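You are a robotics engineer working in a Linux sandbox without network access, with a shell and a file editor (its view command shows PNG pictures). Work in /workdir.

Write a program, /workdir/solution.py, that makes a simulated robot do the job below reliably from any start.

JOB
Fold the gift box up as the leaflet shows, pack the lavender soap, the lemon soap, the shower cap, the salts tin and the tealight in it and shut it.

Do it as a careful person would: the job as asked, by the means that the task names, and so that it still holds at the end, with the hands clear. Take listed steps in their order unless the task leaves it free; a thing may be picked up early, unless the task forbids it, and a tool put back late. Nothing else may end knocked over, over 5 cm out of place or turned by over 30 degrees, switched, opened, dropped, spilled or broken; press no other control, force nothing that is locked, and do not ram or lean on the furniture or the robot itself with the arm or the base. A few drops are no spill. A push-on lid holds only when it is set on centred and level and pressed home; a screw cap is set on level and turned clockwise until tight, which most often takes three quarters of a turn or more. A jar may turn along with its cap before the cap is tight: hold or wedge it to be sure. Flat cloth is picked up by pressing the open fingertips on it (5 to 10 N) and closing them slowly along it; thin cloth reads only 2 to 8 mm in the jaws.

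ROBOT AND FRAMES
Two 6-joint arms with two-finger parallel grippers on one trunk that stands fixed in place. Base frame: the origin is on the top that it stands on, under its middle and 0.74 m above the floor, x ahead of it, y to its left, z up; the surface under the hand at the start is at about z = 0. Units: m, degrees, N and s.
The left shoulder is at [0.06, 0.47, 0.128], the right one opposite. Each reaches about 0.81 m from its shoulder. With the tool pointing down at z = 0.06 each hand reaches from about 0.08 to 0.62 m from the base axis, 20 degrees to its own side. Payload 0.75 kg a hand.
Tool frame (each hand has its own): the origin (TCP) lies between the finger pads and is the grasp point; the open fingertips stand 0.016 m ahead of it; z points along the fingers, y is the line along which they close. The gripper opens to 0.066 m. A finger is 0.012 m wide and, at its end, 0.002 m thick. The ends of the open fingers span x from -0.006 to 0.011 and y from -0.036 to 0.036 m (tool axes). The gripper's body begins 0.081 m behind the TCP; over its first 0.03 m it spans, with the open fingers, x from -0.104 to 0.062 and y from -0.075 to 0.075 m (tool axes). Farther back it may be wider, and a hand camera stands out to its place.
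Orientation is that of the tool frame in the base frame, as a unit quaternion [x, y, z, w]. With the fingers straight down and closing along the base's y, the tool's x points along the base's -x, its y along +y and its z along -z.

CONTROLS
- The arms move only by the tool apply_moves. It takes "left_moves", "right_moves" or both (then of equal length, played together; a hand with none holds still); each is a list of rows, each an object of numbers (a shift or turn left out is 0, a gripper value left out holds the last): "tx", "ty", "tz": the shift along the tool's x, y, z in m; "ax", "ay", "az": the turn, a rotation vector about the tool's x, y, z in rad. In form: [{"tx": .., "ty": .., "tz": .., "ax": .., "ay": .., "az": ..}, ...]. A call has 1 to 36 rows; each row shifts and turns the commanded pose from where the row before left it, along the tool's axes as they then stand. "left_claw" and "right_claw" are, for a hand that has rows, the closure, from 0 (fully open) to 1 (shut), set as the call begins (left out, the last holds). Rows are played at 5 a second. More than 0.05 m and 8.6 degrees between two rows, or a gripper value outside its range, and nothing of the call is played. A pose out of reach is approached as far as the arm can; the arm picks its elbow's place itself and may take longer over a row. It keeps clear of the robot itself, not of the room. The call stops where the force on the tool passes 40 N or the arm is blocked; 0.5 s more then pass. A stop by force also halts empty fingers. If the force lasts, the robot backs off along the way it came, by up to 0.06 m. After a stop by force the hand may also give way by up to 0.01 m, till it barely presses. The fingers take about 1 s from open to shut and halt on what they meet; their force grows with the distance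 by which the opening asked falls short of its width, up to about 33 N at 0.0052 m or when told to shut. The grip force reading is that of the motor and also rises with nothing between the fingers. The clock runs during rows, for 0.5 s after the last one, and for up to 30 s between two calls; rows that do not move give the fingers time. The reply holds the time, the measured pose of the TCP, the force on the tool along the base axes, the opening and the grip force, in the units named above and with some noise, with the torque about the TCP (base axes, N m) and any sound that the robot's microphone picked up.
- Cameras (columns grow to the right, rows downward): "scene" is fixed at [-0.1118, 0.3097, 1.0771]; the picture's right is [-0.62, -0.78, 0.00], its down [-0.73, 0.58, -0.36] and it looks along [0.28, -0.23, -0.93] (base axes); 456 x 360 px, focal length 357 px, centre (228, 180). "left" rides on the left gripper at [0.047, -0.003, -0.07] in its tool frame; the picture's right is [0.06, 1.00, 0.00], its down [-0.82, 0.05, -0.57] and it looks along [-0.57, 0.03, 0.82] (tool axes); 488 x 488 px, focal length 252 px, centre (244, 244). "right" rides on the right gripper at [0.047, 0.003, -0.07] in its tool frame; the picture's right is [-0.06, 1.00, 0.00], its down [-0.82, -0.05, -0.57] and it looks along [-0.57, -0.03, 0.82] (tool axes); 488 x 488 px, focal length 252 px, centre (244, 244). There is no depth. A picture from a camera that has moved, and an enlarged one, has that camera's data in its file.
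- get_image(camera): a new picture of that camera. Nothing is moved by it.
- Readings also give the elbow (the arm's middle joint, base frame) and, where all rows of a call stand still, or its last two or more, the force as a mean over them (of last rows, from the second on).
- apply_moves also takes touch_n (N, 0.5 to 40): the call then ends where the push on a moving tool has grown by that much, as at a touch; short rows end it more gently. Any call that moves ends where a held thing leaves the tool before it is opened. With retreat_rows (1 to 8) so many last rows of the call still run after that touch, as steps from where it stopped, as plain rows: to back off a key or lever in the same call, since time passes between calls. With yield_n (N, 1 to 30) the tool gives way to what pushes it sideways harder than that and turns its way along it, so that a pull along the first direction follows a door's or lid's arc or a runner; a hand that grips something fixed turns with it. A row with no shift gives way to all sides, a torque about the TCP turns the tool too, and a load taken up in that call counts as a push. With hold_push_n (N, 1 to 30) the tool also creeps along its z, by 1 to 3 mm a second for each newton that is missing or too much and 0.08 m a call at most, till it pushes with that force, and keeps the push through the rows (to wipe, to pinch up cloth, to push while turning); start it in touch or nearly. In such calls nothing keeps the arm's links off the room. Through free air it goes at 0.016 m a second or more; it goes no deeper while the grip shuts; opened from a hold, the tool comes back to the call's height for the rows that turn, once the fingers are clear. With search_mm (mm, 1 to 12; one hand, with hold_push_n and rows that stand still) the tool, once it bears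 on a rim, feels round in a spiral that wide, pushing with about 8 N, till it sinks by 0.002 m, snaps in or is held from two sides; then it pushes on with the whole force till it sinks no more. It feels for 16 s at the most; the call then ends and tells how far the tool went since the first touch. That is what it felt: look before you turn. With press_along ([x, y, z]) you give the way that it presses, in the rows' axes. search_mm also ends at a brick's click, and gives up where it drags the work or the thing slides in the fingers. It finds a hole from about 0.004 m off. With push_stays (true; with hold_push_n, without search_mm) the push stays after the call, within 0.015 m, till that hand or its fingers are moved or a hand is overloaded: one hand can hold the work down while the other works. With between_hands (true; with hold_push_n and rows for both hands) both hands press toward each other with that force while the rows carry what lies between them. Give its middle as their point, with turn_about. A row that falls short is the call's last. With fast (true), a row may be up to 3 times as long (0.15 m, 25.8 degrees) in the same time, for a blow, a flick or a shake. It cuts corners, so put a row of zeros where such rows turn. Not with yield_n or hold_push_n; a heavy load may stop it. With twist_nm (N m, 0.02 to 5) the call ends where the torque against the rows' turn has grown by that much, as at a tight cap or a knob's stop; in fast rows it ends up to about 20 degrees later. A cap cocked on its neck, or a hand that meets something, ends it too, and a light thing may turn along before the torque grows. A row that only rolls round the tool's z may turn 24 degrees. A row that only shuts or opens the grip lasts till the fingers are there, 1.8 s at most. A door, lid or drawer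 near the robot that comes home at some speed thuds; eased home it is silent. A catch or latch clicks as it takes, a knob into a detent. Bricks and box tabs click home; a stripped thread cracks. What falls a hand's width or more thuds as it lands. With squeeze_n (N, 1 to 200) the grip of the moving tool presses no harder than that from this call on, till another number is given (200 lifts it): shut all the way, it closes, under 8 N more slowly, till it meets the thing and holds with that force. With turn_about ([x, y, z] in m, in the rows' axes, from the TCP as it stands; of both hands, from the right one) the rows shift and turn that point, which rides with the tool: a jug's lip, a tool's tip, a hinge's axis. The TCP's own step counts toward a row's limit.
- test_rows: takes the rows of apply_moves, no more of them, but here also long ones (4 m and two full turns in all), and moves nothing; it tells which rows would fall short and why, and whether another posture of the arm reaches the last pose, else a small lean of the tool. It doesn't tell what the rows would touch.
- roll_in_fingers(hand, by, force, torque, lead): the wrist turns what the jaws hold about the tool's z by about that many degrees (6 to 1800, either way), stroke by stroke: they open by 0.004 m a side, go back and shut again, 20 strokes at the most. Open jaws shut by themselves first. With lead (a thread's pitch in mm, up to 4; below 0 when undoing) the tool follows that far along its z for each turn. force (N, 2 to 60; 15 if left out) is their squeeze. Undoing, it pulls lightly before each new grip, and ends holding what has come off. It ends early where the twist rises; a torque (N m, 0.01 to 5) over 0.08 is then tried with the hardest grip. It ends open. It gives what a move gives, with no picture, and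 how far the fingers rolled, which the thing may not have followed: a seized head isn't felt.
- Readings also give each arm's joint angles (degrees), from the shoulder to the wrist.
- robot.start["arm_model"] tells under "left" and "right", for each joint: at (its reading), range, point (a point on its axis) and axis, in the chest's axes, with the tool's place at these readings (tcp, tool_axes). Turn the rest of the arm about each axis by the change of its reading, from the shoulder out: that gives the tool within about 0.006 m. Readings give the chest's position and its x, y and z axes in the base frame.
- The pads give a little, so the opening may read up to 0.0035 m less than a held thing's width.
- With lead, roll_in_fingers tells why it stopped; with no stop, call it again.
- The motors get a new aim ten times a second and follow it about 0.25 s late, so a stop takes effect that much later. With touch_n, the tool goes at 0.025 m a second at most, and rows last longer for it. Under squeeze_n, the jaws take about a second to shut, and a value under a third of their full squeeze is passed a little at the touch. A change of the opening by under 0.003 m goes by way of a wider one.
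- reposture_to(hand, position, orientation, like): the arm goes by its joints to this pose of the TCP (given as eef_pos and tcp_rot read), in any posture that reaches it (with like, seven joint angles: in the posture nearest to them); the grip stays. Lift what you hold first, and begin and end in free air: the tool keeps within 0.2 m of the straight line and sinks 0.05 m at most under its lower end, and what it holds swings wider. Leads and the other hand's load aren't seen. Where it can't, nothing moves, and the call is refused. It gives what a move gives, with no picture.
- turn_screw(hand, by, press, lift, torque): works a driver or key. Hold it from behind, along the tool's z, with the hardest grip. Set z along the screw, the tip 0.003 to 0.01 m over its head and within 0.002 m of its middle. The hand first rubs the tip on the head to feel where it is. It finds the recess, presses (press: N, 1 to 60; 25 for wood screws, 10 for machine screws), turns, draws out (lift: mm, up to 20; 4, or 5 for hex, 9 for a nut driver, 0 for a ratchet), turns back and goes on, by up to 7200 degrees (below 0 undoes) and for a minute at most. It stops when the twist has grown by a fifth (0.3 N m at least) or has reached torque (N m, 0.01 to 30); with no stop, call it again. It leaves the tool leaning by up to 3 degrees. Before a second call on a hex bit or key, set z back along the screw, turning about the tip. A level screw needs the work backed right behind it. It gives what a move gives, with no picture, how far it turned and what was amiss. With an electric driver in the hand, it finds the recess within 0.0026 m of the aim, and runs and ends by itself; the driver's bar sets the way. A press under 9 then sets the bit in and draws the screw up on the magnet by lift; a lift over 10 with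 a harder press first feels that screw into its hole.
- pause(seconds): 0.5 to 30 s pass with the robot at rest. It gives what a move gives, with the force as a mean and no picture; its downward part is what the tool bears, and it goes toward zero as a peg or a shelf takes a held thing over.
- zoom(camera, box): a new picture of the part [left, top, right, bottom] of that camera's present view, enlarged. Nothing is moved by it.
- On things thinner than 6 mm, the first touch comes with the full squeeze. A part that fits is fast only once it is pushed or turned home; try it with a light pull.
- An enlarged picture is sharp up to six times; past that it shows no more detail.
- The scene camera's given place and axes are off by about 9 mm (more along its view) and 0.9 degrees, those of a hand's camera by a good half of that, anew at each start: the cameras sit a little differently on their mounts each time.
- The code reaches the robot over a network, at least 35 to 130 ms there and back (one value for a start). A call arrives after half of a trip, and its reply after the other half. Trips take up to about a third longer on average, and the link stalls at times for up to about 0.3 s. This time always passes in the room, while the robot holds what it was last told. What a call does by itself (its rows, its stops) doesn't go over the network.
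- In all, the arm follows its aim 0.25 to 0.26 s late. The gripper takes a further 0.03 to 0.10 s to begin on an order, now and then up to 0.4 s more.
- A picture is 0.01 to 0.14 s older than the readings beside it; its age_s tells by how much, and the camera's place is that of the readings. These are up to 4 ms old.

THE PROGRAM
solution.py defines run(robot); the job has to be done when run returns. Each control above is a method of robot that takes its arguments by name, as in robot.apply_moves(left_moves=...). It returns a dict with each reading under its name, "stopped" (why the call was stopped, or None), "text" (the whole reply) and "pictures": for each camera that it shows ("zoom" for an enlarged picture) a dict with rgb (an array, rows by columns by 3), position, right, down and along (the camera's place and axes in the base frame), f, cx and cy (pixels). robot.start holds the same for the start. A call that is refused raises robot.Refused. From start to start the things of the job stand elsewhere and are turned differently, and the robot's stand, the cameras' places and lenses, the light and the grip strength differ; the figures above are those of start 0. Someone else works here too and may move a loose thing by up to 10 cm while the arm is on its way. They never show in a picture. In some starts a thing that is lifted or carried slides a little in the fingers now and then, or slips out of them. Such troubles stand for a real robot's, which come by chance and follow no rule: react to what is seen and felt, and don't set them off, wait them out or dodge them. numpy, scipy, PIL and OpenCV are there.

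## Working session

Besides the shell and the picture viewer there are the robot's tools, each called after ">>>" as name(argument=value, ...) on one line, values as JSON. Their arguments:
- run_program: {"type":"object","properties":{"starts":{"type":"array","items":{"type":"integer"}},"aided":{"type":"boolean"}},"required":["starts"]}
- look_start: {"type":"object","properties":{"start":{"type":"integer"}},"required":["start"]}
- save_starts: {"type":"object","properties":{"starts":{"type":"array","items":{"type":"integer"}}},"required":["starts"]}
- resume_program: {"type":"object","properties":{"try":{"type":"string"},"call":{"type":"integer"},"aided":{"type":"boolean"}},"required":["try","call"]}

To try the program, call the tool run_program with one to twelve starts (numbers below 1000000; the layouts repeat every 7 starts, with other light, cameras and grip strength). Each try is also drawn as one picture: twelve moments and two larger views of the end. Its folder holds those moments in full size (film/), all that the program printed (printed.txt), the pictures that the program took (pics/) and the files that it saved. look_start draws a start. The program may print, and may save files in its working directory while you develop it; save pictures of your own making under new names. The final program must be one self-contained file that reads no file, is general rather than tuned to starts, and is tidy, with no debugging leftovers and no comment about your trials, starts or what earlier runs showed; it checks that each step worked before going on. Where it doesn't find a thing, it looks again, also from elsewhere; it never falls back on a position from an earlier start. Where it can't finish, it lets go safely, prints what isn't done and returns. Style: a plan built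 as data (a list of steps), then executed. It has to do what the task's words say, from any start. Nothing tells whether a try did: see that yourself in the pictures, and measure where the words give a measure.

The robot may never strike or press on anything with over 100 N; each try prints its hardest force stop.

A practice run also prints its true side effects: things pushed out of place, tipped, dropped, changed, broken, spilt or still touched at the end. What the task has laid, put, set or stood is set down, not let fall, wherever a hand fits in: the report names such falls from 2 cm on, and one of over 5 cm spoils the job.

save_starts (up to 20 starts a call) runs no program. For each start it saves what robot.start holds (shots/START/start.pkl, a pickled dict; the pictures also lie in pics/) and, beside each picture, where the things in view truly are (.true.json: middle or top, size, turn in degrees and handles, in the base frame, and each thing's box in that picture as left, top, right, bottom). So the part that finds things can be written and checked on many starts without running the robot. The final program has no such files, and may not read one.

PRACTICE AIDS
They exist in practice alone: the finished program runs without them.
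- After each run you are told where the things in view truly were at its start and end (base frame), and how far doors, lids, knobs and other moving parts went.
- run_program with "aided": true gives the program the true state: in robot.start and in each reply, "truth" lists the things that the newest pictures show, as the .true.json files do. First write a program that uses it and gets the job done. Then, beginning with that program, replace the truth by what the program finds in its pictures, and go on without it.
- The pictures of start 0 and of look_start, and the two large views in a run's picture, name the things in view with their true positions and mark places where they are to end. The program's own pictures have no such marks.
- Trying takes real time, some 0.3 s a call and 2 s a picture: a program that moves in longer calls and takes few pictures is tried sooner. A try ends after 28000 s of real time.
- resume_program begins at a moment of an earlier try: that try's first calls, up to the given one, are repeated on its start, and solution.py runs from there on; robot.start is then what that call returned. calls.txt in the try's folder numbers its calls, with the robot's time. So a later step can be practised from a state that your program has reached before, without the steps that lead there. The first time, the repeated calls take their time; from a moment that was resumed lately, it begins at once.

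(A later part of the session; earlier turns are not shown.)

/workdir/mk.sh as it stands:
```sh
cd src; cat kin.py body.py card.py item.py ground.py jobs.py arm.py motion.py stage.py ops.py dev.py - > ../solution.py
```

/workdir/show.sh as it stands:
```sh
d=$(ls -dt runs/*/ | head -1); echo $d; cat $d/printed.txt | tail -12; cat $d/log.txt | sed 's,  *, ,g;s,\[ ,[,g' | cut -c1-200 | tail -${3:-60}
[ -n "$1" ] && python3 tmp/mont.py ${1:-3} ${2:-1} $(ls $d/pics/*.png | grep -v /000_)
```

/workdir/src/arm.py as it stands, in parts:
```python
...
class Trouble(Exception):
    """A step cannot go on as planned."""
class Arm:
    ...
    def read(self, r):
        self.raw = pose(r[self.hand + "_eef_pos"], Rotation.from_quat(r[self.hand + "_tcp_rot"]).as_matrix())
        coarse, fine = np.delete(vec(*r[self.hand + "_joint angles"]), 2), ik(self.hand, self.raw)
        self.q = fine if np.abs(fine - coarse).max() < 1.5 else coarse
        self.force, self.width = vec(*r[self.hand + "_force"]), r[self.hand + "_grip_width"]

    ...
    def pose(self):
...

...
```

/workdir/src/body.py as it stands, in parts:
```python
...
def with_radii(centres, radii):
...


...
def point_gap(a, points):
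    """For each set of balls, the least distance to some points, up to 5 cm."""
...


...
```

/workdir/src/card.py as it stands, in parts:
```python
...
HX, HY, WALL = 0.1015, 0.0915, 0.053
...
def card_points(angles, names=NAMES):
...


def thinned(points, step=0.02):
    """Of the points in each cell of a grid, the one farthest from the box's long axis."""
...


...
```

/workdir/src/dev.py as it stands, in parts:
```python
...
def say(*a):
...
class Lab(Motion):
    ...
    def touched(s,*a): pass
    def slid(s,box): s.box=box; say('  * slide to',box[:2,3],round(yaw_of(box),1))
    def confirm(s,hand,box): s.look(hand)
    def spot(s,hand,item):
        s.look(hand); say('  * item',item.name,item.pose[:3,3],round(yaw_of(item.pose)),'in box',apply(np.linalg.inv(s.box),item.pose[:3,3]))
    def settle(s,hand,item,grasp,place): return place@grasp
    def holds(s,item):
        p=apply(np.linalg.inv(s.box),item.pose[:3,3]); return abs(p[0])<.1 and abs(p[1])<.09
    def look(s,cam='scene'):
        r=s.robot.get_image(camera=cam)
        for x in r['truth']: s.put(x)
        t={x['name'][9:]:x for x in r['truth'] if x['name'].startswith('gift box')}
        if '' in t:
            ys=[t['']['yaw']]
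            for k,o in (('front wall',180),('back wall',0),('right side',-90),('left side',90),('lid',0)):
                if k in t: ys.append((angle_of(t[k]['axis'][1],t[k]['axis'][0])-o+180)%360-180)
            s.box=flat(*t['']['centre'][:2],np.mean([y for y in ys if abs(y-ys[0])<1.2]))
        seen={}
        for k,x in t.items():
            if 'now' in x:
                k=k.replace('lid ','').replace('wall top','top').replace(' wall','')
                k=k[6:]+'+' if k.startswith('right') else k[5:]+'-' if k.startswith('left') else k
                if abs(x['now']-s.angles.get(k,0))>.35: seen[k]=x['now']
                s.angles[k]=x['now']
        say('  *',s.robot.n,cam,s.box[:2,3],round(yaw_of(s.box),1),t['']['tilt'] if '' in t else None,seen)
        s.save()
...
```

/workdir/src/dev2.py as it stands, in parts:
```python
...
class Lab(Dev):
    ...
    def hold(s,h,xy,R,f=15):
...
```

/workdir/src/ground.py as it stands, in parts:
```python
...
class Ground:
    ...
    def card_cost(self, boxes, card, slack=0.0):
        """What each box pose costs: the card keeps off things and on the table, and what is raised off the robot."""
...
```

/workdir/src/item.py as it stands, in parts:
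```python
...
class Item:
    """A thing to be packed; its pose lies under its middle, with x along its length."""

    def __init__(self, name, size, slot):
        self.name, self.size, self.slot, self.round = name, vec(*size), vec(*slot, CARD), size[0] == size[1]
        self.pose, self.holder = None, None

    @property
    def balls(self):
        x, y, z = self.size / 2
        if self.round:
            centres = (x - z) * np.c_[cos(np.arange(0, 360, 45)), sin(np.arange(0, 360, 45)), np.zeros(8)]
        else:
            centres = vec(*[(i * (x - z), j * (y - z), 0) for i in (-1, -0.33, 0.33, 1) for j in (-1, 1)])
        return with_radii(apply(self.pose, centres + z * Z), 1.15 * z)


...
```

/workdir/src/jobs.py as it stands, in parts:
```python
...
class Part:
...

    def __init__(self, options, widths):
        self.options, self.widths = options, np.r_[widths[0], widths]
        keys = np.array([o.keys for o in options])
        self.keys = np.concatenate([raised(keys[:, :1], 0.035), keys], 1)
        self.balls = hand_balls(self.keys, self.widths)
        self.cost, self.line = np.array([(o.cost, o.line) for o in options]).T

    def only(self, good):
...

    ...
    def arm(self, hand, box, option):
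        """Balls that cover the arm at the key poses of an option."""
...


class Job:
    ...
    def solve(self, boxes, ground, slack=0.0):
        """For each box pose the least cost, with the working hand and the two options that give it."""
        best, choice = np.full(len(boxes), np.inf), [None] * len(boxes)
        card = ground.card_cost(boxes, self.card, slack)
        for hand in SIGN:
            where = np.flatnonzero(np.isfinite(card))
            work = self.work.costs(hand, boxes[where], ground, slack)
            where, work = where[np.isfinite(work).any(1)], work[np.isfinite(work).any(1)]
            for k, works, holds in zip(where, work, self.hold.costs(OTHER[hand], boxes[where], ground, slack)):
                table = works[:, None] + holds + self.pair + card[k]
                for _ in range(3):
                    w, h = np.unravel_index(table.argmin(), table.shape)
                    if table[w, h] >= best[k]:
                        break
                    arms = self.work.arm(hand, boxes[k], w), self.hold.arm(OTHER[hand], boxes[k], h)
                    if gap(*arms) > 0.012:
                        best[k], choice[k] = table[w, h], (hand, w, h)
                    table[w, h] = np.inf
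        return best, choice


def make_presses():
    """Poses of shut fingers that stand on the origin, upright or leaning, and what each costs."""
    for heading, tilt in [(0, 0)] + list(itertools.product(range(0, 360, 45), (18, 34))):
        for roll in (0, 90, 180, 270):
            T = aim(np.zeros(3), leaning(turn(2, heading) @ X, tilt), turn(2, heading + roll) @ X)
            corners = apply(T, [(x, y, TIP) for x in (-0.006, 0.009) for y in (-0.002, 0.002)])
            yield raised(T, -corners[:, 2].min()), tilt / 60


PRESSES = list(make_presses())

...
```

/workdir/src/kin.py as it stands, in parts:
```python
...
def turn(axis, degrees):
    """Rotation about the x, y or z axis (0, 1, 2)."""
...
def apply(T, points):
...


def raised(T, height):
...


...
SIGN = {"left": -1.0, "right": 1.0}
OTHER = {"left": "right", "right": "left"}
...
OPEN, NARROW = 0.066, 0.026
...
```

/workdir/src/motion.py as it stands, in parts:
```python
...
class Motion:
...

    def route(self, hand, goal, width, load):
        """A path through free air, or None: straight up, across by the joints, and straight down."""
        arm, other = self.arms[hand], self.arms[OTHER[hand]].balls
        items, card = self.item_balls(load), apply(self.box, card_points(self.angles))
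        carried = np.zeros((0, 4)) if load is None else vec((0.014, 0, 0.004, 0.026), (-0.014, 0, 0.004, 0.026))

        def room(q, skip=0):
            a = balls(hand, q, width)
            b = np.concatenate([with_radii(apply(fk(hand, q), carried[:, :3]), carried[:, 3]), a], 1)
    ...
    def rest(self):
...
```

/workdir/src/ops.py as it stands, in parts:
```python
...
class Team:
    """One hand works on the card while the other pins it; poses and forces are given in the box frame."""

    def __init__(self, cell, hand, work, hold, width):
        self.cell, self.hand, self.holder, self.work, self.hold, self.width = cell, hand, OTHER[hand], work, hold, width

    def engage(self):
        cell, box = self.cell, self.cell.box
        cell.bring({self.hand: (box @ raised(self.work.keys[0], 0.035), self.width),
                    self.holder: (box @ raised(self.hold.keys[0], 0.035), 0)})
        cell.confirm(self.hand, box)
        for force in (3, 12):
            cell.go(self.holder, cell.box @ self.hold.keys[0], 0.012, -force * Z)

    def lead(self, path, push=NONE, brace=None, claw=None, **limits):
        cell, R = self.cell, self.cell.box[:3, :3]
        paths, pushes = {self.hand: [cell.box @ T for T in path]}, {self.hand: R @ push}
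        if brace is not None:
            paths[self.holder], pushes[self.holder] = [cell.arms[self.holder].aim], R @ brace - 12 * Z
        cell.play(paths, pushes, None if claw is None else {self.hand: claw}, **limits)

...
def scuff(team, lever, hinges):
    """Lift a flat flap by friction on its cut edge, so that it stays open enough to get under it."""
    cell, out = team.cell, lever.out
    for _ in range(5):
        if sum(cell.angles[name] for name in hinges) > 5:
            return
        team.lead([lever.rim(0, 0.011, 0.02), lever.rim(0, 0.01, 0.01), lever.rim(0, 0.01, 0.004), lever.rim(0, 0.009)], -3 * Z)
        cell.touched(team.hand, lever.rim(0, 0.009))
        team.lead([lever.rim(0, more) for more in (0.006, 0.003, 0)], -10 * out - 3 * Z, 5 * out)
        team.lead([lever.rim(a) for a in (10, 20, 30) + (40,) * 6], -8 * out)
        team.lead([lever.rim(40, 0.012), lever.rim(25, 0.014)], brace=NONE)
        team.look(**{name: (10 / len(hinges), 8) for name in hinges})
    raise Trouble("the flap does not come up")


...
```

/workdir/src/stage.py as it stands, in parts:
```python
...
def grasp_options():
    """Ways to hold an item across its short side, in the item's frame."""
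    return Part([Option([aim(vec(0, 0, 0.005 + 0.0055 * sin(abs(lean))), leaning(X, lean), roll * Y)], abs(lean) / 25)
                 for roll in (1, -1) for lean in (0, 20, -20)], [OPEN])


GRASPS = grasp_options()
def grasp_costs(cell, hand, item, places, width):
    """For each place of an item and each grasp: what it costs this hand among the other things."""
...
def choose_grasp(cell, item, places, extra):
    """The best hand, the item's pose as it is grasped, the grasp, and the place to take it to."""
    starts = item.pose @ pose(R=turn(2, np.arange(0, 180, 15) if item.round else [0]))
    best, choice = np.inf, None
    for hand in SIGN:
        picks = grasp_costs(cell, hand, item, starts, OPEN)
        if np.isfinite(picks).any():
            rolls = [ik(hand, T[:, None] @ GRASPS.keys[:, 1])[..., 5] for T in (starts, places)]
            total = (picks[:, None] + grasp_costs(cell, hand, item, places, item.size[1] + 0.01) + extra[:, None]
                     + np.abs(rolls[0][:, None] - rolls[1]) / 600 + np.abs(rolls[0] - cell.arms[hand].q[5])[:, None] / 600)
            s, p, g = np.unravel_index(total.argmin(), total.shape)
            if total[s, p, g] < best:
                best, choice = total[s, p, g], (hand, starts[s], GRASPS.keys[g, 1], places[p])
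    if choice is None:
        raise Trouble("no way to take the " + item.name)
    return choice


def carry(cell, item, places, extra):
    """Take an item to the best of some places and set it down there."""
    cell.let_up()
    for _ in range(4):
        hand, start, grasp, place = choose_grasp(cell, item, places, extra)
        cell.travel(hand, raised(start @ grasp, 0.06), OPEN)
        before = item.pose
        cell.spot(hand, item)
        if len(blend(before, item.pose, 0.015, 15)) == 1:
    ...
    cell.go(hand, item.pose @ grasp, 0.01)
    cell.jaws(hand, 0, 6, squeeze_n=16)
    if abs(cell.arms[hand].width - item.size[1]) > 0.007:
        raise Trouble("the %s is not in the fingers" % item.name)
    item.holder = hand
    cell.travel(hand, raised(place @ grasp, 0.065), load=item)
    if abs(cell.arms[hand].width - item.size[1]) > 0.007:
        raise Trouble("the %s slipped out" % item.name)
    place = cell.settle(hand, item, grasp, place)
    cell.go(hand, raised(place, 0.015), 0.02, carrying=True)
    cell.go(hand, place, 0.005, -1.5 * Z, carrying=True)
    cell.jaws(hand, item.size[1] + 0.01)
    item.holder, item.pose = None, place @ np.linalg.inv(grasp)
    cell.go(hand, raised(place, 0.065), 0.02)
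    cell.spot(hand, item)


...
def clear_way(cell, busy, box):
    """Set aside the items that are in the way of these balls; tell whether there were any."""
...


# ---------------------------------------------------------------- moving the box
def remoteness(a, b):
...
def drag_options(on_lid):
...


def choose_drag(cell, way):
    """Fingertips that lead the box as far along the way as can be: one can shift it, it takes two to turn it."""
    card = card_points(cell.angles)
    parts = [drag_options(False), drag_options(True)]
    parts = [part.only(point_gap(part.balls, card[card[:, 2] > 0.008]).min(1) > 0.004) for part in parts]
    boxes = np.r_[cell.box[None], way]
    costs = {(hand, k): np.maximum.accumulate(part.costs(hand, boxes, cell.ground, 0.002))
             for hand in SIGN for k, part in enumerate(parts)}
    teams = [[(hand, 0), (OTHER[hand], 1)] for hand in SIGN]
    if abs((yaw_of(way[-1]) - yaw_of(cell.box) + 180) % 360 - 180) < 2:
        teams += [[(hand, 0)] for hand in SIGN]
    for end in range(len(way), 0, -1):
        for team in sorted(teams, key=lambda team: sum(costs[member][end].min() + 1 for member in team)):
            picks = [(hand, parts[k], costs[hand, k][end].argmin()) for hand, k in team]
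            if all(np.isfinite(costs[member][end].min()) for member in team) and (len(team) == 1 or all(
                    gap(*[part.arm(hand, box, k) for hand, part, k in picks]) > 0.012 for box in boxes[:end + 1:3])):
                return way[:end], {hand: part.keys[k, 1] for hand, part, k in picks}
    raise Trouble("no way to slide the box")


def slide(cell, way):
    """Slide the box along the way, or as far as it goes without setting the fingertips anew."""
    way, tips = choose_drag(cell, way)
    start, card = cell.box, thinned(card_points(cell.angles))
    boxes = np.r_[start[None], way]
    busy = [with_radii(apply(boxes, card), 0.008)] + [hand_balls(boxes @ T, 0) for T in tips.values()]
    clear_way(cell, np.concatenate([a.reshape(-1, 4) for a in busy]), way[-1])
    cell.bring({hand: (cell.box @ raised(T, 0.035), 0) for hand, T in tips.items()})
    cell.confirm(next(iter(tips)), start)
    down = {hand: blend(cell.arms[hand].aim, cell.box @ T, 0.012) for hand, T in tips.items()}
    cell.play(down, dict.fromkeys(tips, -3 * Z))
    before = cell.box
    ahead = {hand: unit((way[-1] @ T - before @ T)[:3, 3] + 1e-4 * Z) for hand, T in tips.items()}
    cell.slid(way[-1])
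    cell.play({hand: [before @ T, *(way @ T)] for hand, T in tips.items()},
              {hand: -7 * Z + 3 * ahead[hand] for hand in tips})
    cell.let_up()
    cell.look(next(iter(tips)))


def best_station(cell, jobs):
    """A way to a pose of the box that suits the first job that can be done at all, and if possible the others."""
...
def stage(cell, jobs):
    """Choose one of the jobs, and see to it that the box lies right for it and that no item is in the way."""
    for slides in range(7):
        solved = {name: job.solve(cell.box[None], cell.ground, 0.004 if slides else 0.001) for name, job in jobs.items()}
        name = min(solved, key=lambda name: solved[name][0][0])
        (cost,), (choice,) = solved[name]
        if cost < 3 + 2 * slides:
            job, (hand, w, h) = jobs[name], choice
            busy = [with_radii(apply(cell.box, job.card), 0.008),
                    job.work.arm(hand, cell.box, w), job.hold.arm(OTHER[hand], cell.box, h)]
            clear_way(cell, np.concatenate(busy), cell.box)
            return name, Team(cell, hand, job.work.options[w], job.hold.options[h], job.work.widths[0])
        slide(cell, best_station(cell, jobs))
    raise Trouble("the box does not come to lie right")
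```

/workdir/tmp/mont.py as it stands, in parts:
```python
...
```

```bash
cd /workdir; sh show.sh "" 1 130
```

```text
runs/051_start4/
213 l t332 err [-3.3 -1.9 4.1] F [1. 0. -1.] w 65.9 
214 l t334 err [-0.8 -4.5 4.2] F [-1. -0. -1.] w 48.7 
215 l t337 err [1. 2.4 -0.5] F [-0. -1. -2.] w 48.7 
216 l t339 err [1.9 1.5 2. ] F [1. 1. 0.] w 48.7 
217 l t341 err [2.2 1.9 2.4] F [-1. 4. 9.] w 48.7 
218 l t342 err [1.9 -1.8 2.4] F [-1. -0. 1.] w 59.9 
219 l t344 err [1.1 -0.4 1.3] F [-0. 1. -1.] w 59.9 
 * 220 left [0.248 -0.136] -6.3 0 {}
 * item salts tin [0.014 0.267 0. ] -11 in box [-0.2765 0.3751 0. ]
 * cpu 35 left 0 [0.065 -0.0089 0.0196]
221 l t352 err [-0.2 -2. 6.2] F [-1. 2. -0.] w 25.8 
222 r t356 err [1.1 -0.4 0.8] F [1. 1. -2.] w 0.1 
 * 223 left [0.248 -0.136] -6.3 0 {}
224 r t358 err [-1.8 -2.8 -1.5] F [-1. -0. 2.] w 0.1 
225 r t359 err [-1.6 -2.7 -2. ] F [-3. -5. 13.] w 0.1 
226 l t361 err [1.8 -0.6 1.8] F [1. -2. 1.] w 25.8 
227 l t363 err [1. -0.6 1.4] F [0. -3. 3.] w 2.1 
228 l t368 err [5.1 1.3 3.3] F [-2. 12. -6.] w 2.2 
230 l t378 err [0.2 -0.9 2.3] F [-0. -2. -4.] w 2.1 
231 l t380 err [1.2 -1.8 3.9] F [1. 2. 0.] w 26.1 
232 l t381 err [1.2 -2.5 4.4] F [2. -4. 1.] w 26.1 
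 * 233 left [0.25 -0.136] -5.1 0 {'back ear-': 87.6, 'side-': 89.7}
 * ===== wing+
 * cpu 0 left 0 [-0.065 0.21 0.019]
234 r t383 err [0.3 -0.3 -0.6] F [0. 1. -1.] w 0.1 
235 l t387 err [-0.8 -2.4 1.7] F [-4. 3. -1.] w 65.6 
237 r t400 err [0.7 1. 2.1] F [-1. -1. -1.] w 0.1 
 * 238 left [0.248 -0.137] -5.1 0 {}
239 r t402 err [1.1 -2.5 -1.6] F [0. 3. 11.] w 0.1 
240 r t403 err [1.2 -1.8 -1.6] F [-2. -8. 14.] w 0.1 
241 l t405 err [-0.2 1.9 2.8] F [-5. 4. 10.] w 64.7 
242 l t406 err [-10.8 -4.8 3.2] F [8. -3. 6.] w 66.0 
242 r t406 err [11.8 -2.5 -1.4] F [-1. 6. 13.] w 0.1 
243 l t409 err [-15.6 -5.8 -1.3] F [0. 1. -1.] w 66.0 
244 l t410 err [0.1 -0.5 1.6] F [-3. 3. -1.] w 66.0 
244 r t410 err [10.9 -2.2 -1.8] F [5. 7. 14.] w 0.1 
 * 245 left [0.237 -0.14 ] -4.5 0 {}
246 l t412 err [-1.9 0.9 2.6] F [-5. 3. 8.] w 65.2 
247 l t414 err [-2.1 0.8 2.7] F [13. -0. 1.] w 65.9 
247 r t414 err [8.3 -2.3 -1.5] F [-2. 4. 18.] w 0.1 
248 l t417 err [-16. -5.1 -1.1] F [0. -0. -1.] w 65.9 
249 l t418 err [0.4 -1.9 5.3] F [-4. 4. -0.] w 65.9 
249 r t418 err [6. -1.9 -1.6] F [4. 1. 12.] w 0.1 
 * 250 left [0.235 -0.139] -4.0 0 {'wing+': 2.9}
251 l t421 err [-0.2 1.3 2.6] F [0. 1. 12.] w 65.0 
252 l t422 err [-2. 0.3 2.7] F [14. -3. 2.] w 65.9 
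252 r t422 err [4.9 -1.9 -1.5] F [-4. 4. 17.] w 0.1 
253 l t425 err [-3. 1.3 1.8] F [10. 0. 0.] w 65.9 
254 l t427 err [1.1 -2.1 2.9] F [-0. 0. 0.] w 65.9 
254 r t427 err [4. -1.6 -1.5] F [2. 7. 17.] w 0.1 
 * 255 left [0.234 -0.138] -3.3 0 {'wing+': 17.4}
256 l t428 err [-3. -2.7 1.6] F [6. -4. -1.] w 65.9 
256 r t428 err [4. -1.7 -1.5] F [3. 6. 17.] w 0.1 
257 l t430 err [-0.9 -0.7 -0.5] F [5. -4. -4.] w 65.9 
258 l t432 err [-2.1 -0.2 -0.7] F [0. 0. -2.] w 26.3 
259 l t435 err [0.4 0.5 5.8] F [4. -0. 4.] w 26.3 
 * 260 left [0.234 -0.138] -2.9 0 {'wing+': 161.5}
262 l t444 err [0.6 -0.7 4.2] F [-1. 1. -2.] w 26.0 
 * 263 left [0.234 -0.138] -2.9 0 {'wing+': 96.1}
 * ===== wing-
264 r t446 err [0.5 -1.1 3. ] F [0. 2. -0.] w 0.1 
265 l t452 err [0.5 -1. 0.6] F [0. -0. 0.] w 66.3 
 * 266 left [0.234 -0.138] -2.9 0 {}
 * item lemon soap [0.132 0.243 0. ] -162 in box [-0.1211 0.3754 0. ]
267 l t453 err [-0.1 0.6 1. ] F [0. -1. 1.] w 66.3 
268 l t455 err [-0.5 2.3 1.6] F [0. -0. 0.] w 66.3 
269 l t457 err [0.5 -0.6 1.8] F [1. -0. -1.] w 41.5 
270 l t460 err [3.2 -0.8 -3.1] F [-1. -0. -0.] w 41.5 
271 l t462 err [4.8 -0.2 -0.9] F [1. 1. 0.] w 41.5 
272 l t463 err [6. 1.3 1.3] F [3. 6. 14.] w 41.5 
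273 l t465 err [4.5 -1.7 -1.4] F [0. 0. 0.] w 52.3 
274 l t467 err [2.1 -1.1 -2.6] F [-1. -0. -1.] w 52.3 
 * 275 left [0.234 -0.138] -2.9 0 {}
 * item lemon soap [-0.067 0.245 0. ] 135 in box [-0.3199 0.3673 0. ]
 * cpu 23 right 0 [0.065 0.21 0.019]
276 r t471 err [0.5 -2. -0.4] F [-0. 6. -0.] w 66.0 
278 l t482 err [1.2 0.3 6.9] F [-0. -0. 1.] w 0.1 
 * 279 right [0.234 -0.138] -2.9 0 {}
280 l t484 err [-0. 3. 1.7] F [-1. 4. 11.] w 0.1 
281 l t485 err [0.7 2. 1.7] F [-2. 4. 19.] w 0.1 
282 r t487 err [-1.1 -3.1 -1.6] F [-0. -1. 12.] w 65.9 
283 r t488 err [2.3 -2.2 -0. ] F [-12. -8. -2.] w 66.0 
283 l t488 err [0.8 2.1 1.8] F [7. 0. 18.] w 0.1 
284 r t491 err [24.9 -2.3 4.1] F [1. 1. -1.] w 66.0 
TEXT [] [82. 46. 52. -8. 81. -5.]
285 r t493 err [-1.2 -2.3 -2.4] F [1. 3. 1.] w 66.0 
285 l t493 err [0.8 1.9 1.7] F [-1. 2. 21.] w 0.1 
 * 286 right [0.234 -0.14 ] -2.9 0 {'wing-': 4.5}
287 r t495 err [-1.5 -3.6 -1.4] F [-0. -11. 4.] w 66.0 
288 r t497 err [2.5 -0.6 0.8] F [-11. 2. 2.] w 66.0 
288 l t497 err [0.9 2. 1.7] F [6. 1. 18.] w 0.1 
289 r t500 err [5.9 -0.9 3.1] F [-7. 9. 3.] w 66.0 
290 r t501 err [-0.2 -3.7 -3.2] F [-0. -3. -1.] w 66.0 
290 l t501 err [0.8 1.8 1.7] F [-0. 3. 18.] w 0.1 
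 * 291 right [0.235 -0.14 ] -2.9 0 {'wing-': 21.7}
292 r t503 err [5.8 -2.3 2. ] F [-2. -5. -1.] w 66.0 
292 l t503 err [0.8 1.8 1.7] F [-1. 3. 18.] w 0.1 
293 r t505 err [-0.8 -2.2 -5.6] F [-1. 5. -4.] w 66.0 
294 r t506 err [0.9 -2. -6.6] F [-2. -0. -5.] w 26.3 
295 r t509 err [-3.3 -0.3 1.3] F [-4. 2. 5.] w 26.4 
 * 296 right [0.234 -0.139] -3.3 0 {'wing-': 161.4}
298 r t518 err [-2.3 -0.6 3.3] F [0. -3. -2.] w 26.0 
 * 299 right [0.234 -0.139] -3.3 0 {'wing-': 96.2}
 * ===== flap
 * cpu 0 left 0 [0. 0.16 0.019]
300 l t520 err [0.4 -0.7 3. ] F [-0. -0. -1.] w 0.1 
301 l t522 err [-2.6 0.6 -0.8] F [0. -1. -1.] w 66.0 
302 r t529 err [0.9 -0.8 0.1] F [0. -2. -2.] w 0.2 
 * 303 left [0.234 -0.139] -2.9 0 {}
304 r t531 err [1.4 -1.5 -1.1] F [0. -2. 8.] w 0.2 
305 r t532 err [1.2 -1.7 -1.2] F [3. 6. 13.] w 0.2 
306 l t534 err [-1.6 2.9 1.1] F [-1. 4. 10.] w 66.0 
307 l t536 err [-0.6 2.8 1.4] F [-6. 19. 4.] w 66.1 
307 r t536 err [1.3 -1.7 -1.3] F [2. -6. 18.] w 0.2 
308 l t538 err [-0.5 -1. 6.4] F [-6. 13. 9.] w 66.0 
309 l t540 err [-1.2 0.3 -1.8] F [0. -1. 0.] w 66.0 
309 r t540 err [1.1 -0.2 -1.2] F [3. 5. 10.] w 0.2 
 * 310 left [0.234 -0.137] -3.3 0 {'flap': 21.0}
311 l t542 err [1.2 -2.9 3.1] F [-2. 4. -0.] w 66.0 
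311 r t542 err [1. -0.3 -1.2] F [1. 4. 10.] w 0.2 
312 l t544 err [1.6 -0.6 0.6] F [-0. 3. -0.] w 66.0 
313 l t545 err [-0.3 1. -0.8] F [1. 1. -3.] w 27.1 
314 l t548 err [0.5 1.2 3.7] F [-1. 3. 4.] w 26.5 
 * 315 left [0.233 -0.138] -3.3 0 {'flap': 172.0}
317 l t561 err [-0.3 0.7 0.6] F [1. -1. -2.] w 26.1 
 * 318 left [0.233 -0.138] -3.3 0 {'flap': 103.3}
319 r t563 err [0.5 0. 1.1] F [1. 0. -2.] w 0.2 
320 l t566 err [4.5 7.3 -5.7] F [1. -0. -0.] w 26.1 
321 r t572 err [1.9 -0. -3.3] F [2. -0. 0.] w 0.2 
 * 322 scene [0.233 -0.139] -3.2 0 {}
```

```bash
cd /workdir
python3 - <<'EOF'
s=open('/workdir/src/jobs.py').read()
s=s.replace("def __init__(self, options, widths):\n        self.options, self.widths = options, np.r_[widths[0], widths]","def __init__(self, options, widths, hover=0.035):\n        self.options, self.widths = options, np.r_[widths[0], widths]")
s=s.replace("raised(keys[:, :1], 0.035)","raised(keys[:, :1], hover)")
s=s.replace("""        return best, choice


def make_presses""","""        return best, choice

    def prepare(self, cell, choice):
        hand, w, h = choice
        busy = [with_radii(apply(cell.box, self.card), 0.008),
                self.work.arm(hand, cell.box, w), self.hold.arm(OTHER[hand], cell.box, h)]
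        clear_way(cell, np.concatenate(busy), cell.box)
        team = Team(cell, hand, self.work.options[w], self.hold.options[h])
        team.engage(self.work.widths[0])
        return team


def make_presses""")
open('/workdir/src/jobs.py','w').write(s)
s=open('/workdir/src/stage.py').read()
s=s[:s.index("            job, (hand, w, h) = jobs[name], choice")]+"""            return name, jobs[name].prepare(cell, choice)
        slide(cell, best_station(cell, jobs))
    raise Trouble("the box does not come to lie right")
"""
s=s.replace("for lean in (0, 20, -20)], [OPEN])","for lean in (0, 20, -20)], [OPEN], 0.075)")
s=s.replace("def carry(cell, item, places, extra):","def carry(cell, item, places, extra, boxed=False):")
s=s.replace("""    place = cell.settle(hand, item, grasp, place)
""","""    before = cell.box
    grasp = cell.grasp_seen(hand, item, grasp)
    place = (cell.box @ np.linalg.inv(before) @ place if boxed else place) @ grasp
""")
s=s.replace("""# ---------------------------------------------------------------- moving the box""","""class Packing:
    \"\"\"The job of putting an item in its place in the box, with a hand that can take it from where it lies.\"\"\"

    def __init__(self, cell, name):
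        self.item, self.card = cell.items[name], thinned(card_points(cell.angles))
        self.hands = [hand for hand in SIGN
                      if np.isfinite(grasp_costs(cell, hand, self.item, self.item.stances(), OPEN)).any()]

    def solve(self, boxes, ground, slack=0.0):
        costs = [GRASPS.costs(hand, boxes @ pose(self.item.slot), ground, slack).min(1) for hand in self.hands]
        return ground.card_cost(boxes, self.card, slack) + np.min(costs + [np.full(len(boxes), np.inf)], 0), [None] * len(boxes)

    def prepare(self, cell, choice):
        return cell


def pack(cell, name):
    item = cell.items[name]
    carry(cell, item, (cell.box @ pose(item.slot))[None], np.zeros(1), True)


# ---------------------------------------------------------------- moving the box""")
s=s.replace("starts = item.pose @ pose(R=turn(2, np.arange(0, 180, 15) if item.round else [0]))","starts = item.stances()")
open('/workdir/src/stage.py','w').write(s)
s=open('/workdir/src/item.py').read()
s=s.replace("""    @property
    def balls""","""    def stances(self):
        \"\"\"Its pose, and for a round one the same turned every way.\"\"\"
        return self.pose @ pose(R=turn(2, np.arange(0, 180, 15) if self.round else [0]))

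    @property
    def balls""")
open('/workdir/src/item.py','w').write(s)
s=open('/workdir/src/ops.py').read()
s=s.replace("""hold, width):
        self.cell, self.hand, self.holder, self.work, self.hold, self.width = cell, hand, OTHER[hand], work, hold, width

    def engage(self):""","""hold):
        self.cell, self.hand, self.holder, self.work, self.hold = cell, hand, OTHER[hand], work, hold

    def engage(self, width):""").replace("0.035), self.width)","0.035), width)")
s=s.replace("R @ brace - 12 * Z","R @ brace - (13 + np.linalg.norm(brace)) * Z")
s=s.replace("-10 * out - 3 * Z, 5 * out)","-9 * out - 3 * Z, 4 * out)")
open('/workdir/src/ops.py','w').write(s)
s=open('/workdir/src/dev.py').read()
s=s.replace("def settle(s,hand,item,grasp,place): return place@grasp","def grasp_seen(s,hand,item,grasp): s.look(hand); say('  * held',item.name,(np.linalg.inv(item.pose)@s.arms[hand].pose)[:3,3]); return grasp")
open('/workdir/src/dev.py','w').write(s)
EOF
cat > tmp/e.py <<'EOF'
def run(robot):
    c=Lab(robot,('051_start4',322))
    for k in range(6):
        todo=[n for n,i in c.items.items() if not c.holds(i)]
        if not todo: break
        t=time.time(); name,_=stage(c,{n:Packing(c,n) for n in todo})
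        say('  * =====',name,round(time.time()-t))
        pack(c,name)
    c.rest(); c.look()
EOF
sh mk.sh < tmp/e.py; python3 tmp/fake.py 2>&1 | tail -8; grep '\*' /tmp/fake/log.txt | grep -v 'None' | cut -c1-160
```

```text
    carry(cell, item, (cell.box @ pose(item.slot))[None], np.zeros(1), True)
    ~~~~~^^^^^^^^^^^^^^^^^^^^^^^^^^^^^^^^^^^^^^^^^^^^^^^^^^^^^^^^^^^^^^^^^^^
  File "solution.py", line 825, in carry
    hand, start, grasp, place = choose_grasp(cell, item, places, extra)
                                ~~~~~~~~~~~~^^^^^^^^^^^^^^^^^^^^^^^^^^^
  File "solution.py", line 817, in choose_grasp
    raise Trouble("no way to take the " + item.name)
Trouble: no way to take the shower cap
  * ===== lavender soap 0
  * item lavender soap [0.191 0.353 0.   ] 120 in box [-0.0695  0.4889  0.    ]
  * held lavender soap [-0.3884  0.2361  0.0861]
  * item lavender soap [ 0.1851 -0.1003  0.003 ] -3 in box [-0.05   0.036  0.003]
  * slide to [ 0.212 -0.05 ] -0.0
  * ===== shower cap 5
```

```bash
cd /workdir; python3 - <<'EOF'
s=open('/workdir/src/stage.py').read()
s=s.replace("""    cell.slid(way[-1])
""","""    cell.slid(way[-1])
""")
open('/workdir/src/stage.py','w').write(s)
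s=open('/workdir/src/dev.py').read()
s=s.replace("def slid(s,box): s.box=box;","""def slid(s,box):
        for i in s.items.values():
            if s.holds(i): i.pose=box@np.linalg.inv(s.box)@i.pose
        s.box=box;""")
open('/workdir/src/dev.py','w').write(s)
s=open('/workdir/src/stage.py').read()
s=s.replace("""    parts = [drag_options(False), drag_options(True)]
    parts = [part.only(point_gap(part.balls, card[card[:, 2] > 0.008]).min(1) > 0.004) for part in parts]
""","""    card = np.r_[card[card[:, 2] > 0.008], cell.contents()]
    parts = [drag_options(False), drag_options(True)]
    parts = [part.only(point_gap(part.balls, card).min(1) > 0.004) for part in parts]
""")
open('/workdir/src/stage.py','w').write(s)
s=open('/workdir/src/motion.py').read()
s=s.replace("""    def route(""","""    def holds(self, item):
        \"\"\"Whether an item lies within the walls.\"\"\"
        x, y, z = apply(np.linalg.inv(self.box), item.pose[:3, 3])
        return self.angles["front"] > 80 and abs(x) < HX - 0.012 and abs(y) < HY - 0.015 and z < 0.03

    def contents(self):
        \"\"\"Points on top of the packed items, in the box frame.\"\"\"
        tops = [item.balls[:, :3] + 0.008 * Z for item in self.items.values() if self.holds(item)]
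        return apply(np.linalg.inv(self.box), np.concatenate([np.zeros((0, 3))] + tops))

    def route(""")
open('/workdir/src/motion.py','w').write(s)
s=open('/workdir/src/dev.py').read()
i=s.index("    def holds(s,item):"); j=s.index("    def look(")
s=s[:i]+s[j:]
open('/workdir/src/dev.py','w').write(s)
EOF
sh mk.sh < tmp/e.py; python3 tmp/fake.py 2>&1 | tail -8; grep '\*' /tmp/fake/log.txt | grep -v 'None' | cut -c1-160
```

```text
ok sim 133 cpu 10.6
  * ===== lavender soap 0
  * item lavender soap [0.191 0.353 0.   ] 120 in box [-0.0695  0.4889  0.    ]
  * held lavender soap [-0.3884  0.2361  0.0861]
  * item lavender soap [ 0.1851 -0.1003  0.003 ] -3 in box [-0.05   0.036  0.003]
  * slide to [ 0.212 -0.05 ] -0.0
  * ===== shower cap 5
  * item shower cap [0.236 0.468 0.   ] -178 in box [0.024 0.518 0.   ]
  * held shower cap [0.0938 0.5465 0.0919]
  * item shower cap [ 0.162 -0.08   0.003] 0 in box [-0.05  -0.03   0.003]
  * ===== lemon soap 0
  * item lemon soap [-0.067  0.245  0.   ] 135 in box [-0.279  0.295  0.   ]
  * held lemon soap [-0.4074 -0.0439  0.0922]
  * item lemon soap [ 0.252 -0.012  0.003] 0 in box [0.04  0.038 0.003]
  * ===== salts tin 0
  * item salts tin [0.014 0.267 0.   ] -11 in box [-0.198  0.317  0.   ]
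  * held salts tin [ 0.2778 -0.2959  0.0968]
  * item salts tin [ 0.229 -0.076  0.003] 0 in box [ 0.017 -0.026  0.003]
  * ===== tealight 0
  * item tealight [0.394 0.271 0.   ] 116 in box [0.182 0.321 0.   ]
  * held tealight [-0.2635  0.2618  0.0994]
  * item tealight [ 0.28  -0.08   0.003] 0 in box [ 0.068 -0.03   0.003]
```

>>> resume_program(try="051_start4", call=322, aided=true)

```text
start 4: the program ran to its end; ended at 758 s after 91 calls; force stops 0; side effects: none; picture: runs/052_start4/film.png
truly, at the start (base frame, m): gift box middle [0.229, -0.203, 0.002], turned -8.0 degrees; lavender soap middle [0.191, 0.353, 0.01], turned 120.0 degrees; gift box inside top [0.229, -0.201, 0.003], turned -8.0 degrees; lemon soap middle [0.132, 0.243, 0.01], turned -162.0 degrees; shower cap middle [0.236, 0.468, 0.009], turned -178.0 degrees; salts tin middle [0.221, 0.24, 0.01], turned 62.0 degrees; tealight middle [0.394, 0.271, 0.009], turned 116.0 degrees; gift box right front ear middle [0.339, -0.337, 0.002], turned to -0.0 degrees (shut 90.0, open 0.0); gift box inner wall middle [0.204, -0.379, 0.002], turned to -0.0 degrees (shut 90.0, open 0.0); gift box wall top middle [0.208, -0.35, 0.002], turned to -0.0 degrees (shut 90.0, open 0.0); gift box front wall middle [0.212, -0.32, 0.002], turned to -0.0 degrees (shut 90.0, open 0.0); gift box right side middle [0.355, -0.221, 0.002], turned to 0.0 degrees (shut 90.0, open 0.0); gift box left front ear middle [0.085, -0.301, 0.002], turned to -0.0 degrees (shut 90.0, open 0.0); gift box right back ear middle [0.372, -0.105, 0.002], turned to 0.0 degrees (shut 90.0, open 0.0)
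truly, at the end (base frame, m): gift box middle [0.207, -0.038, 0.002], turned -7.0 degrees; lavender soap middle [0.155, -0.001, 0.013], turned -6.0 degrees; gift box inside top [0.207, -0.036, 0.003], turned -7.0 degrees; lemon soap middle [0.248, -0.006, 0.013], turned -6.0 degrees; shower cap middle [0.147, -0.062, 0.012], turned -6.0 degrees; salts tin middle [0.229, -0.068, 0.013], turned -5.0 degrees; tealight middle [0.278, -0.077, 0.012], turned -7.0 degrees; gift box lid flap middle [0.245, 0.273, 0.023], turned to 103.0 degrees (shut 90.0, open 0.0); gift box lid middle [0.235, 0.192, 0.002], turned to -0.0 degrees (shut 90.0, open 0.0); gift box right lid wing middle [0.352, 0.181, 0.004], turned to 5.5 degrees (shut 90.0, open 0.0); gift box right front ear middle [0.268, -0.134, 0.028], turned to 89.6 degrees (shut 90.0, open 0.0); gift box wall top middle [0.196, -0.126, 0.055], turned to 82.2 degrees (shut 90.0, open 0.0); gift box left lid wing middle [0.118, 0.21, 0.002], turned to 0.7 degrees (shut 90.0, open 0.0); gift box front wall middle [0.196, -0.129, 0.028], turned to 89.5 degrees (shut 90.0, open 0.0); gift box inner wall middle [0.197, -0.122, 0.029], turned to 96.9 degrees (shut 90.0, open 0.0)
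truly, parts that move: gift box right front ear turns from 90 (shut) to 0 (open) degrees: -0 at the start, -0 to 89.6 on the way, 89.6 at the end; gift box inner wall turns from 90 (shut) to 0 (open) degrees: -0 at the start, -0 to 97.3 on the way, 96.9 at the end; gift box wall top turns from 90 (shut) to 0 (open) degrees: -0 at the start, -0 to 82.2 on the way, 82.2 at the end; gift box front wall turns from 90 (shut) to 0 (open) degrees: -0 at the start, -0 to 89.5 on the way, 89.5 at the end; gift box right side turns from 90 (shut) to 0 (open) degrees: 0 at the start, 0 to 89.4 on the way, 89.2 at the end; gift box left front ear turns from 90 (shut) to 0 (open) degrees: -0 at the start, -0 to 89.6 on the way, 89.6 at the end; gift box right back ear turns from 90 (shut) to 0 (open) degrees: 0 at the start, 0 to 88.9 on the way, 88.9 at the end; gift box left side turns from 90 (shut) to 0 (open) degrees: 88.8 at the start, 88.7 to 90 on the way, 88.8 at the end
```

```bash
cd /workdir; sh show.sh "" 1 130 | grep -v "^[0-9]* l.*F \[-\?[0-3]\. -\?[0-3]\. -\?[0-3]\.\]"; d=$(ls -dt runs/*/ | head -1); python3 tmp/mont.py 3 1 $(ls $d/pics/*.png | tail -3)
```

```text
runs/052_start4/
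 * ===== lavender soap 0
 * 324 left [0.247 -0.138] -5.1 0 {'wing-': 0.6, 'wing+': 5.4}
 * item lavender soap [0.191 0.353 0. ] 120 in box [-0.0994 0.4841 0. ]
328 l t587 err [3.9 -0.5 -15.6] F [-1. 4. 0.] w 41.0 
 * 329 left [0.247 -0.138] -5.1 0 {'back ear-': 88.2}
 * held lavender soap [-0.0084 -0.0013 0.0243]
331 l t590 err [4.3 1.1 3. ] F [2. -1. 8.] w 41.0 
333 l t594 err [0.2 -2.1 -1.9] F [-0. -4. 0.] w 52.4 
 * 334 left [0.242 -0.135] -5.1 0 {'side-': 88.7}
 * item lavender soap [0.188 -0.098 0.003] -3 in box [-0.0571 0.032 0.003 ]
335 l t601 err [-2.8 1.8 -4.4] F [3. -4. -1.] w 0.0 
336 r t605 err [-2.7 0.2 2.9] F [1. 1. 0.] w 0.0 
 * 337 right [0.242 -0.135] -5.1 0 {}
338 r t606 err [-2. -1.4 -0.5] F [-1. -2. 10.] w 0.0 
338 l t606 err [-3.3 4.2 1.4] F [-3. 7. 14.] w 0.0 
 * slide to [0.212 -0.05 ] -7.5
339 r t609 err [0. 0.2 -0.8] F [2. -7. 6.] w 0.0 
339 l t609 err [-5. 0.5 1.1] F [2. -4. 11.] w 0.0 
340 r t611 err [-1.4 0.7 1.8] F [-0. -2. -2.] w 0.0 
 * 341 right [0.221 -0.065] -5.8 0 {}
 * ===== shower cap 24
 * 343 left [0.221 -0.065] -5.8 0 {}
 * item shower cap [0.236 0.468 0. ] -178 in box [-0.0386 0.5318 0. ]
347 r t624 err [1.5 0.1 -3.3] F [0. 1. 0.] w 0.0 
348 l t631 err [-0.3 -4.8 3.3] F [-2. 7. -1.] w 39.2 
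 * 349 left [0.221 -0.065] -5.8 0 {}
 * held shower cap [0.0055 -0.0001 0.0243]
350 l t632 err [-1.8 -0.8 -2.2] F [-2. 8. -0.] w 39.2 
351 l t634 err [-2.1 -0.5 1.7] F [-2. 6. 6.] w 39.2 
352 l t636 err [-1. -1.5 -3.1] F [1. -4. 8.] w 49.8 
 * 354 left [0.221 -0.066] -5.8 0 {}
 * item shower cap [0.161 -0.09 0.003] -5 in box [-0.0573 -0.0299 0.003 ]
 * ===== lemon soap 0
 * 356 left [0.221 -0.066] -5.8 0 {}
 * item lemon soap [-0.136 0.283 0. ] 135 in box [-0.3903 0.3113 0. ]
 * 358 left [0.221 -0.066] -5.8 0 {}
 * item lemon soap [-0.136 0.283 0. ] 135 in box [-0.3905 0.3111 0. ]
 * 364 left [0.221 -0.066] -5.8 0 {}
 * held lemon soap [0.0012 -0.0005 0.0223]
366 l t665 err [-2. 0.6 1.3] F [-1. 1. 8.] w 41.3 
367 l t667 err [-0.4 -1.3 -2.5] F [-1. 4. -1.] w 52.1 
368 l t669 err [-0.1 -1. -0.8] F [2. -4. -0.] w 52.2 
 * 369 left [0.221 -0.066] -5.8 0 {}
 * item lemon soap [0.262 -0.032 0.003] -5 in box [0.0374 0.0379 0.003 ]
 * ===== salts tin 0
 * 371 left [0.221 -0.066] -5.8 0 {}
 * item salts tin [0.014 0.267 0. ] -11 in box [-0.2395 0.3104 0. ]
 * 376 left [0.221 -0.066] -5.8 0 {}
 * held salts tin [-0.0111 -0.0003 0.026 ]
378 l t689 err [0.4 -0.6 -0. ] F [-2. 5. 6.] w 46.6 
379 l t690 err [-0.6 -1.1 -1.6] F [-1. -3. 9.] w 59.8 
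 * 381 left [0.221 -0.065] -5.8 0 {}
 * item salts tin [0.243 -0.094 0.003] -4 in box [0.0248 -0.0266 0.003 ]
382 l t700 err [1.5 2.1 -13.1] F [4. -1. -1.] w 66.0 
 * 383 left [0.221 -0.065] -5.8 0 {}
 * item tealight [0.394 0.271 0. ] 116 in box [0.1383 0.3517 0. ]
385 l t704 err [-1.4 0.3 -2.8] F [-8. 5. 17.] w 63.5 
386 l t706 err [-0.1 -1.4 -3.2] F [1. 0. 5.] w 36.6 
 * 388 left [0.221 -0.065] -5.8 0 {}
 * held tealight [0.0058 0.0019 0.0148]
 * 393 left [0.221 -0.065] -5.8 0 {}
 * item tealight [-0.054 0.247 0. ] 31 in box [-0.305 0.2827 0. ]
 * 395 left [0.221 -0.065] -5.8 0 {}
396 l t724 err [-2.1 2.5 2.3] F [-4. 7. 10.] w 0.0 
 * slide to [0.2 -0.025] -7.5
397 l t726 err [-0.5 1.8 1.9] F [3. -1. 6.] w 0.0 
398 l t727 err [0.4 -1. 1.4] F [2. -4. -0.] w 0.0 
 * 399 left [0.207 -0.038] -6.9 0 {}
 * ===== tealight 37
 * 401 left [0.207 -0.038] -6.9 0 {}
 * item tealight [-0.054 0.247 0. ] 31 in box [-0.2935 0.2514 0. ]
 * 406 left [0.207 -0.038] -6.9 0 {}
 * held tealight [-0.012 -0.0005 0.0245]
407 l t746 err [-1.7 0.6 -10.7] F [-2. 5. -0.] w 36.6 
408 l t748 err [-0.3 -0.8 -0.9] F [-1. -2. 14.] w 37.1 
409 l t750 err [-1.7 0.2 -3.4] F [2. -5. 0.] w 47.7 
 * 411 left [0.207 -0.038] -6.9 0 {}
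 * item tealight [0.278 -0.077 0.003] -7 in box [0.0752 -0.0301 0.003 ]
 * 413 scene [0.207 -0.038] -6.9 0 {}
```

View /workdir/tmp/a.png

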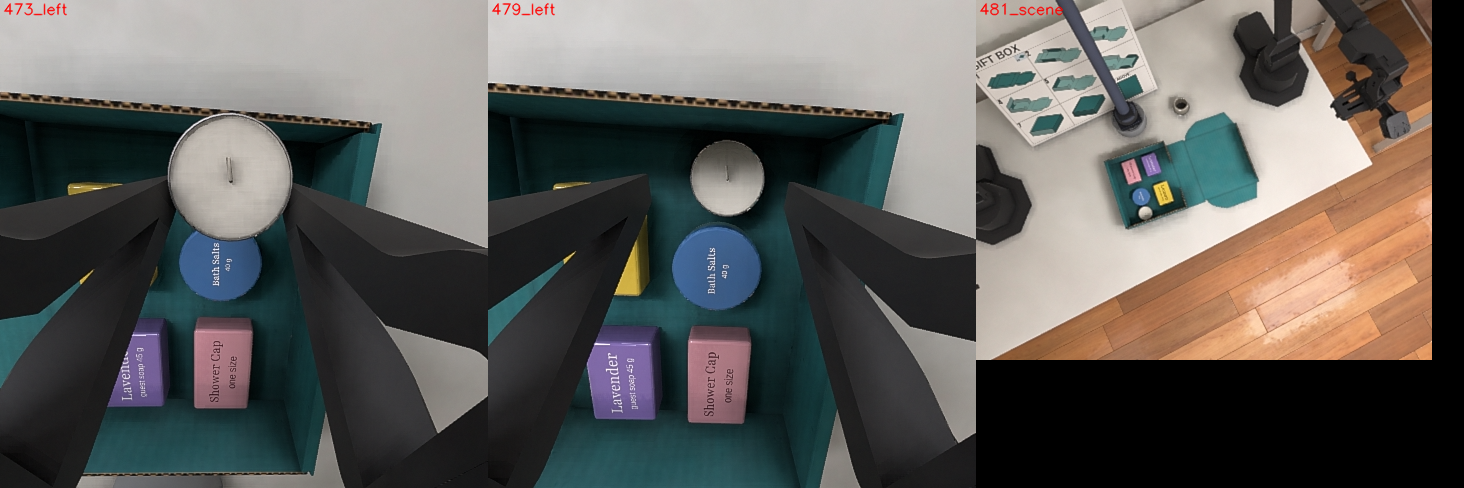

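```bash
cd /workdir; python3 - <<'EOF'
import pickle,numpy as np
np.set_printoptions(precision=1,suppress=True)
for n in (328,348,363,382,405,407):
    a=pickle.load(open(f'runs/052_start4/st{n}.pkl','rb'))['arms']['left']
    print(n,a['q'],a['q']-a['goal'],a['bias'])
EOF
grep -n "^36[0-9]\|^37[0-9]\|^40[0-9]" runs/052_start4/log.txt | cut -c1-100 | sed 's,  *, ,g' | head -40
```

```text
328 [  84.8   53.2   37.3  -22.1   89.5 -101.2] [ 0.3  2.7 -1.7 -2.   0.7 -0.5] [ 0.7 -1.9 -0.4 -0.2  1.3  0.5]
348 [  79.2   51.5   34.3   -1.1   94.  -108.8] [ 0.5  0.1 -0.8 -0.8 -0.6  0.5] [ 0.2 -2.2  0.6  0.5  1.3  0.1]
363 [66.7 43.  53.8  1.  85.5 58.7] [-0.8  1.2  0.9  1.3 -0.9 -0.8] [ 0.2 -2.   0.4 -0.   0.7  0.4]
382 [ 29.8  14.3 103.    0.4  65.9  67.8] [-0.7  2.4 -0.7  0.7  0.4 -1.4] [-0.2 -2.3  0.9  0.9  0.3 -0.3]
405 [  74.9   45.2   48.2  -18.3   79.7 -111.7] [-0.4 -0.5  0.1  0.9 -0.8 -0.2] [-0.2 -2.   0.7  0.7  0.7 -0.2]
407 [  75.3   48.8   53.8  -19.4   73.1 -109.1] [ 0.   1.2 -0.4  0.4  0.2 -0.3] [-0.4 -2.3  0.8  1.1  0.3 -0.3]
53:360 l t649 err [ 1.8 -0.3 -1.6] F [1. 1. 1.] w 66.0 
54:361 l t651 err [-1.9 -1.3 0.4] F [-1. -1. -0.] w 41.3 
55:363 l t662 err [ 2.3 2.9 -15.7] F [-1. 1. -2.] w 41.3 
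58:365 l t664 err [-2. 0.9 -4.8] F [-1. 2. -1.] w 41.3 
59:366 l t665 err [-2. 0.6 1.3] F [-1. 1. 8.] w 41.3 
60:367 l t667 err [-0.4 -1.3 -2.5] F [-1. 4. -1.] w 52.1 
61:368 l t669 err [-0.1 -1. -0.8] F [ 2. -4. -0.] w 52.2 
65:370 l t675 err [-2.1 -1.6 5.3] F [1. 1. 2.] w 66.1 
68:372 l t676 err [-0.1 0.5 1. ] F [-0. 2. 1.] w 66.1 
69:373 l t678 err [0.1 1.6 1.1] F [0. 1. 2.] w 66.1 
70:374 l t680 err [-1.5 -1.9 1.9] F [1. 1. 0.] w 47.5 
71:375 l t685 err [ 1.1 -0.4 9.1] F [ 1. -3. 1.] w 47.3 
74:377 l t687 err [ 0.4 2.6 -10.1] F [-1. 3. 0.] w 47.3 
75:378 l t689 err [ 0.4 -0.6 -0. ] F [-2. 5. 6.] w 46.6 
76:379 l t690 err [-0.6 -1.1 -1.6] F [-1. -3. 9.] w 59.8 
103:400 l t732 err [ 0.6 -0.1 5. ] F [1. 1. 1.] w 65.9 
106:402 l t734 err [-0.6 -1.2 2.2] F [0. 0. 0.] w 65.9 
107:403 l t735 err [-0.7 -0.7 -0.4] F [1. 2. 0.] w 65.9 
108:404 l t738 err [-0.3 -0.2 0.2] F [0. 0. 0.] w 36.6 
109:405 l t744 err [ 1.7 -1.7 3.6] F [ 1. -2. 1.] w 36.6 
112:407 l t746 err [ -1.7 0.6 -10.7] F [-2. 5. -0.] w 36.6 
113:408 l t748 err [-0.3 -0.8 -0.9] F [-1. -2. 14.] w 37.1 
114:409 l t750 err [-1.7 0.2 -3.4] F [ 2. -5. 0.] w 47.7 
```

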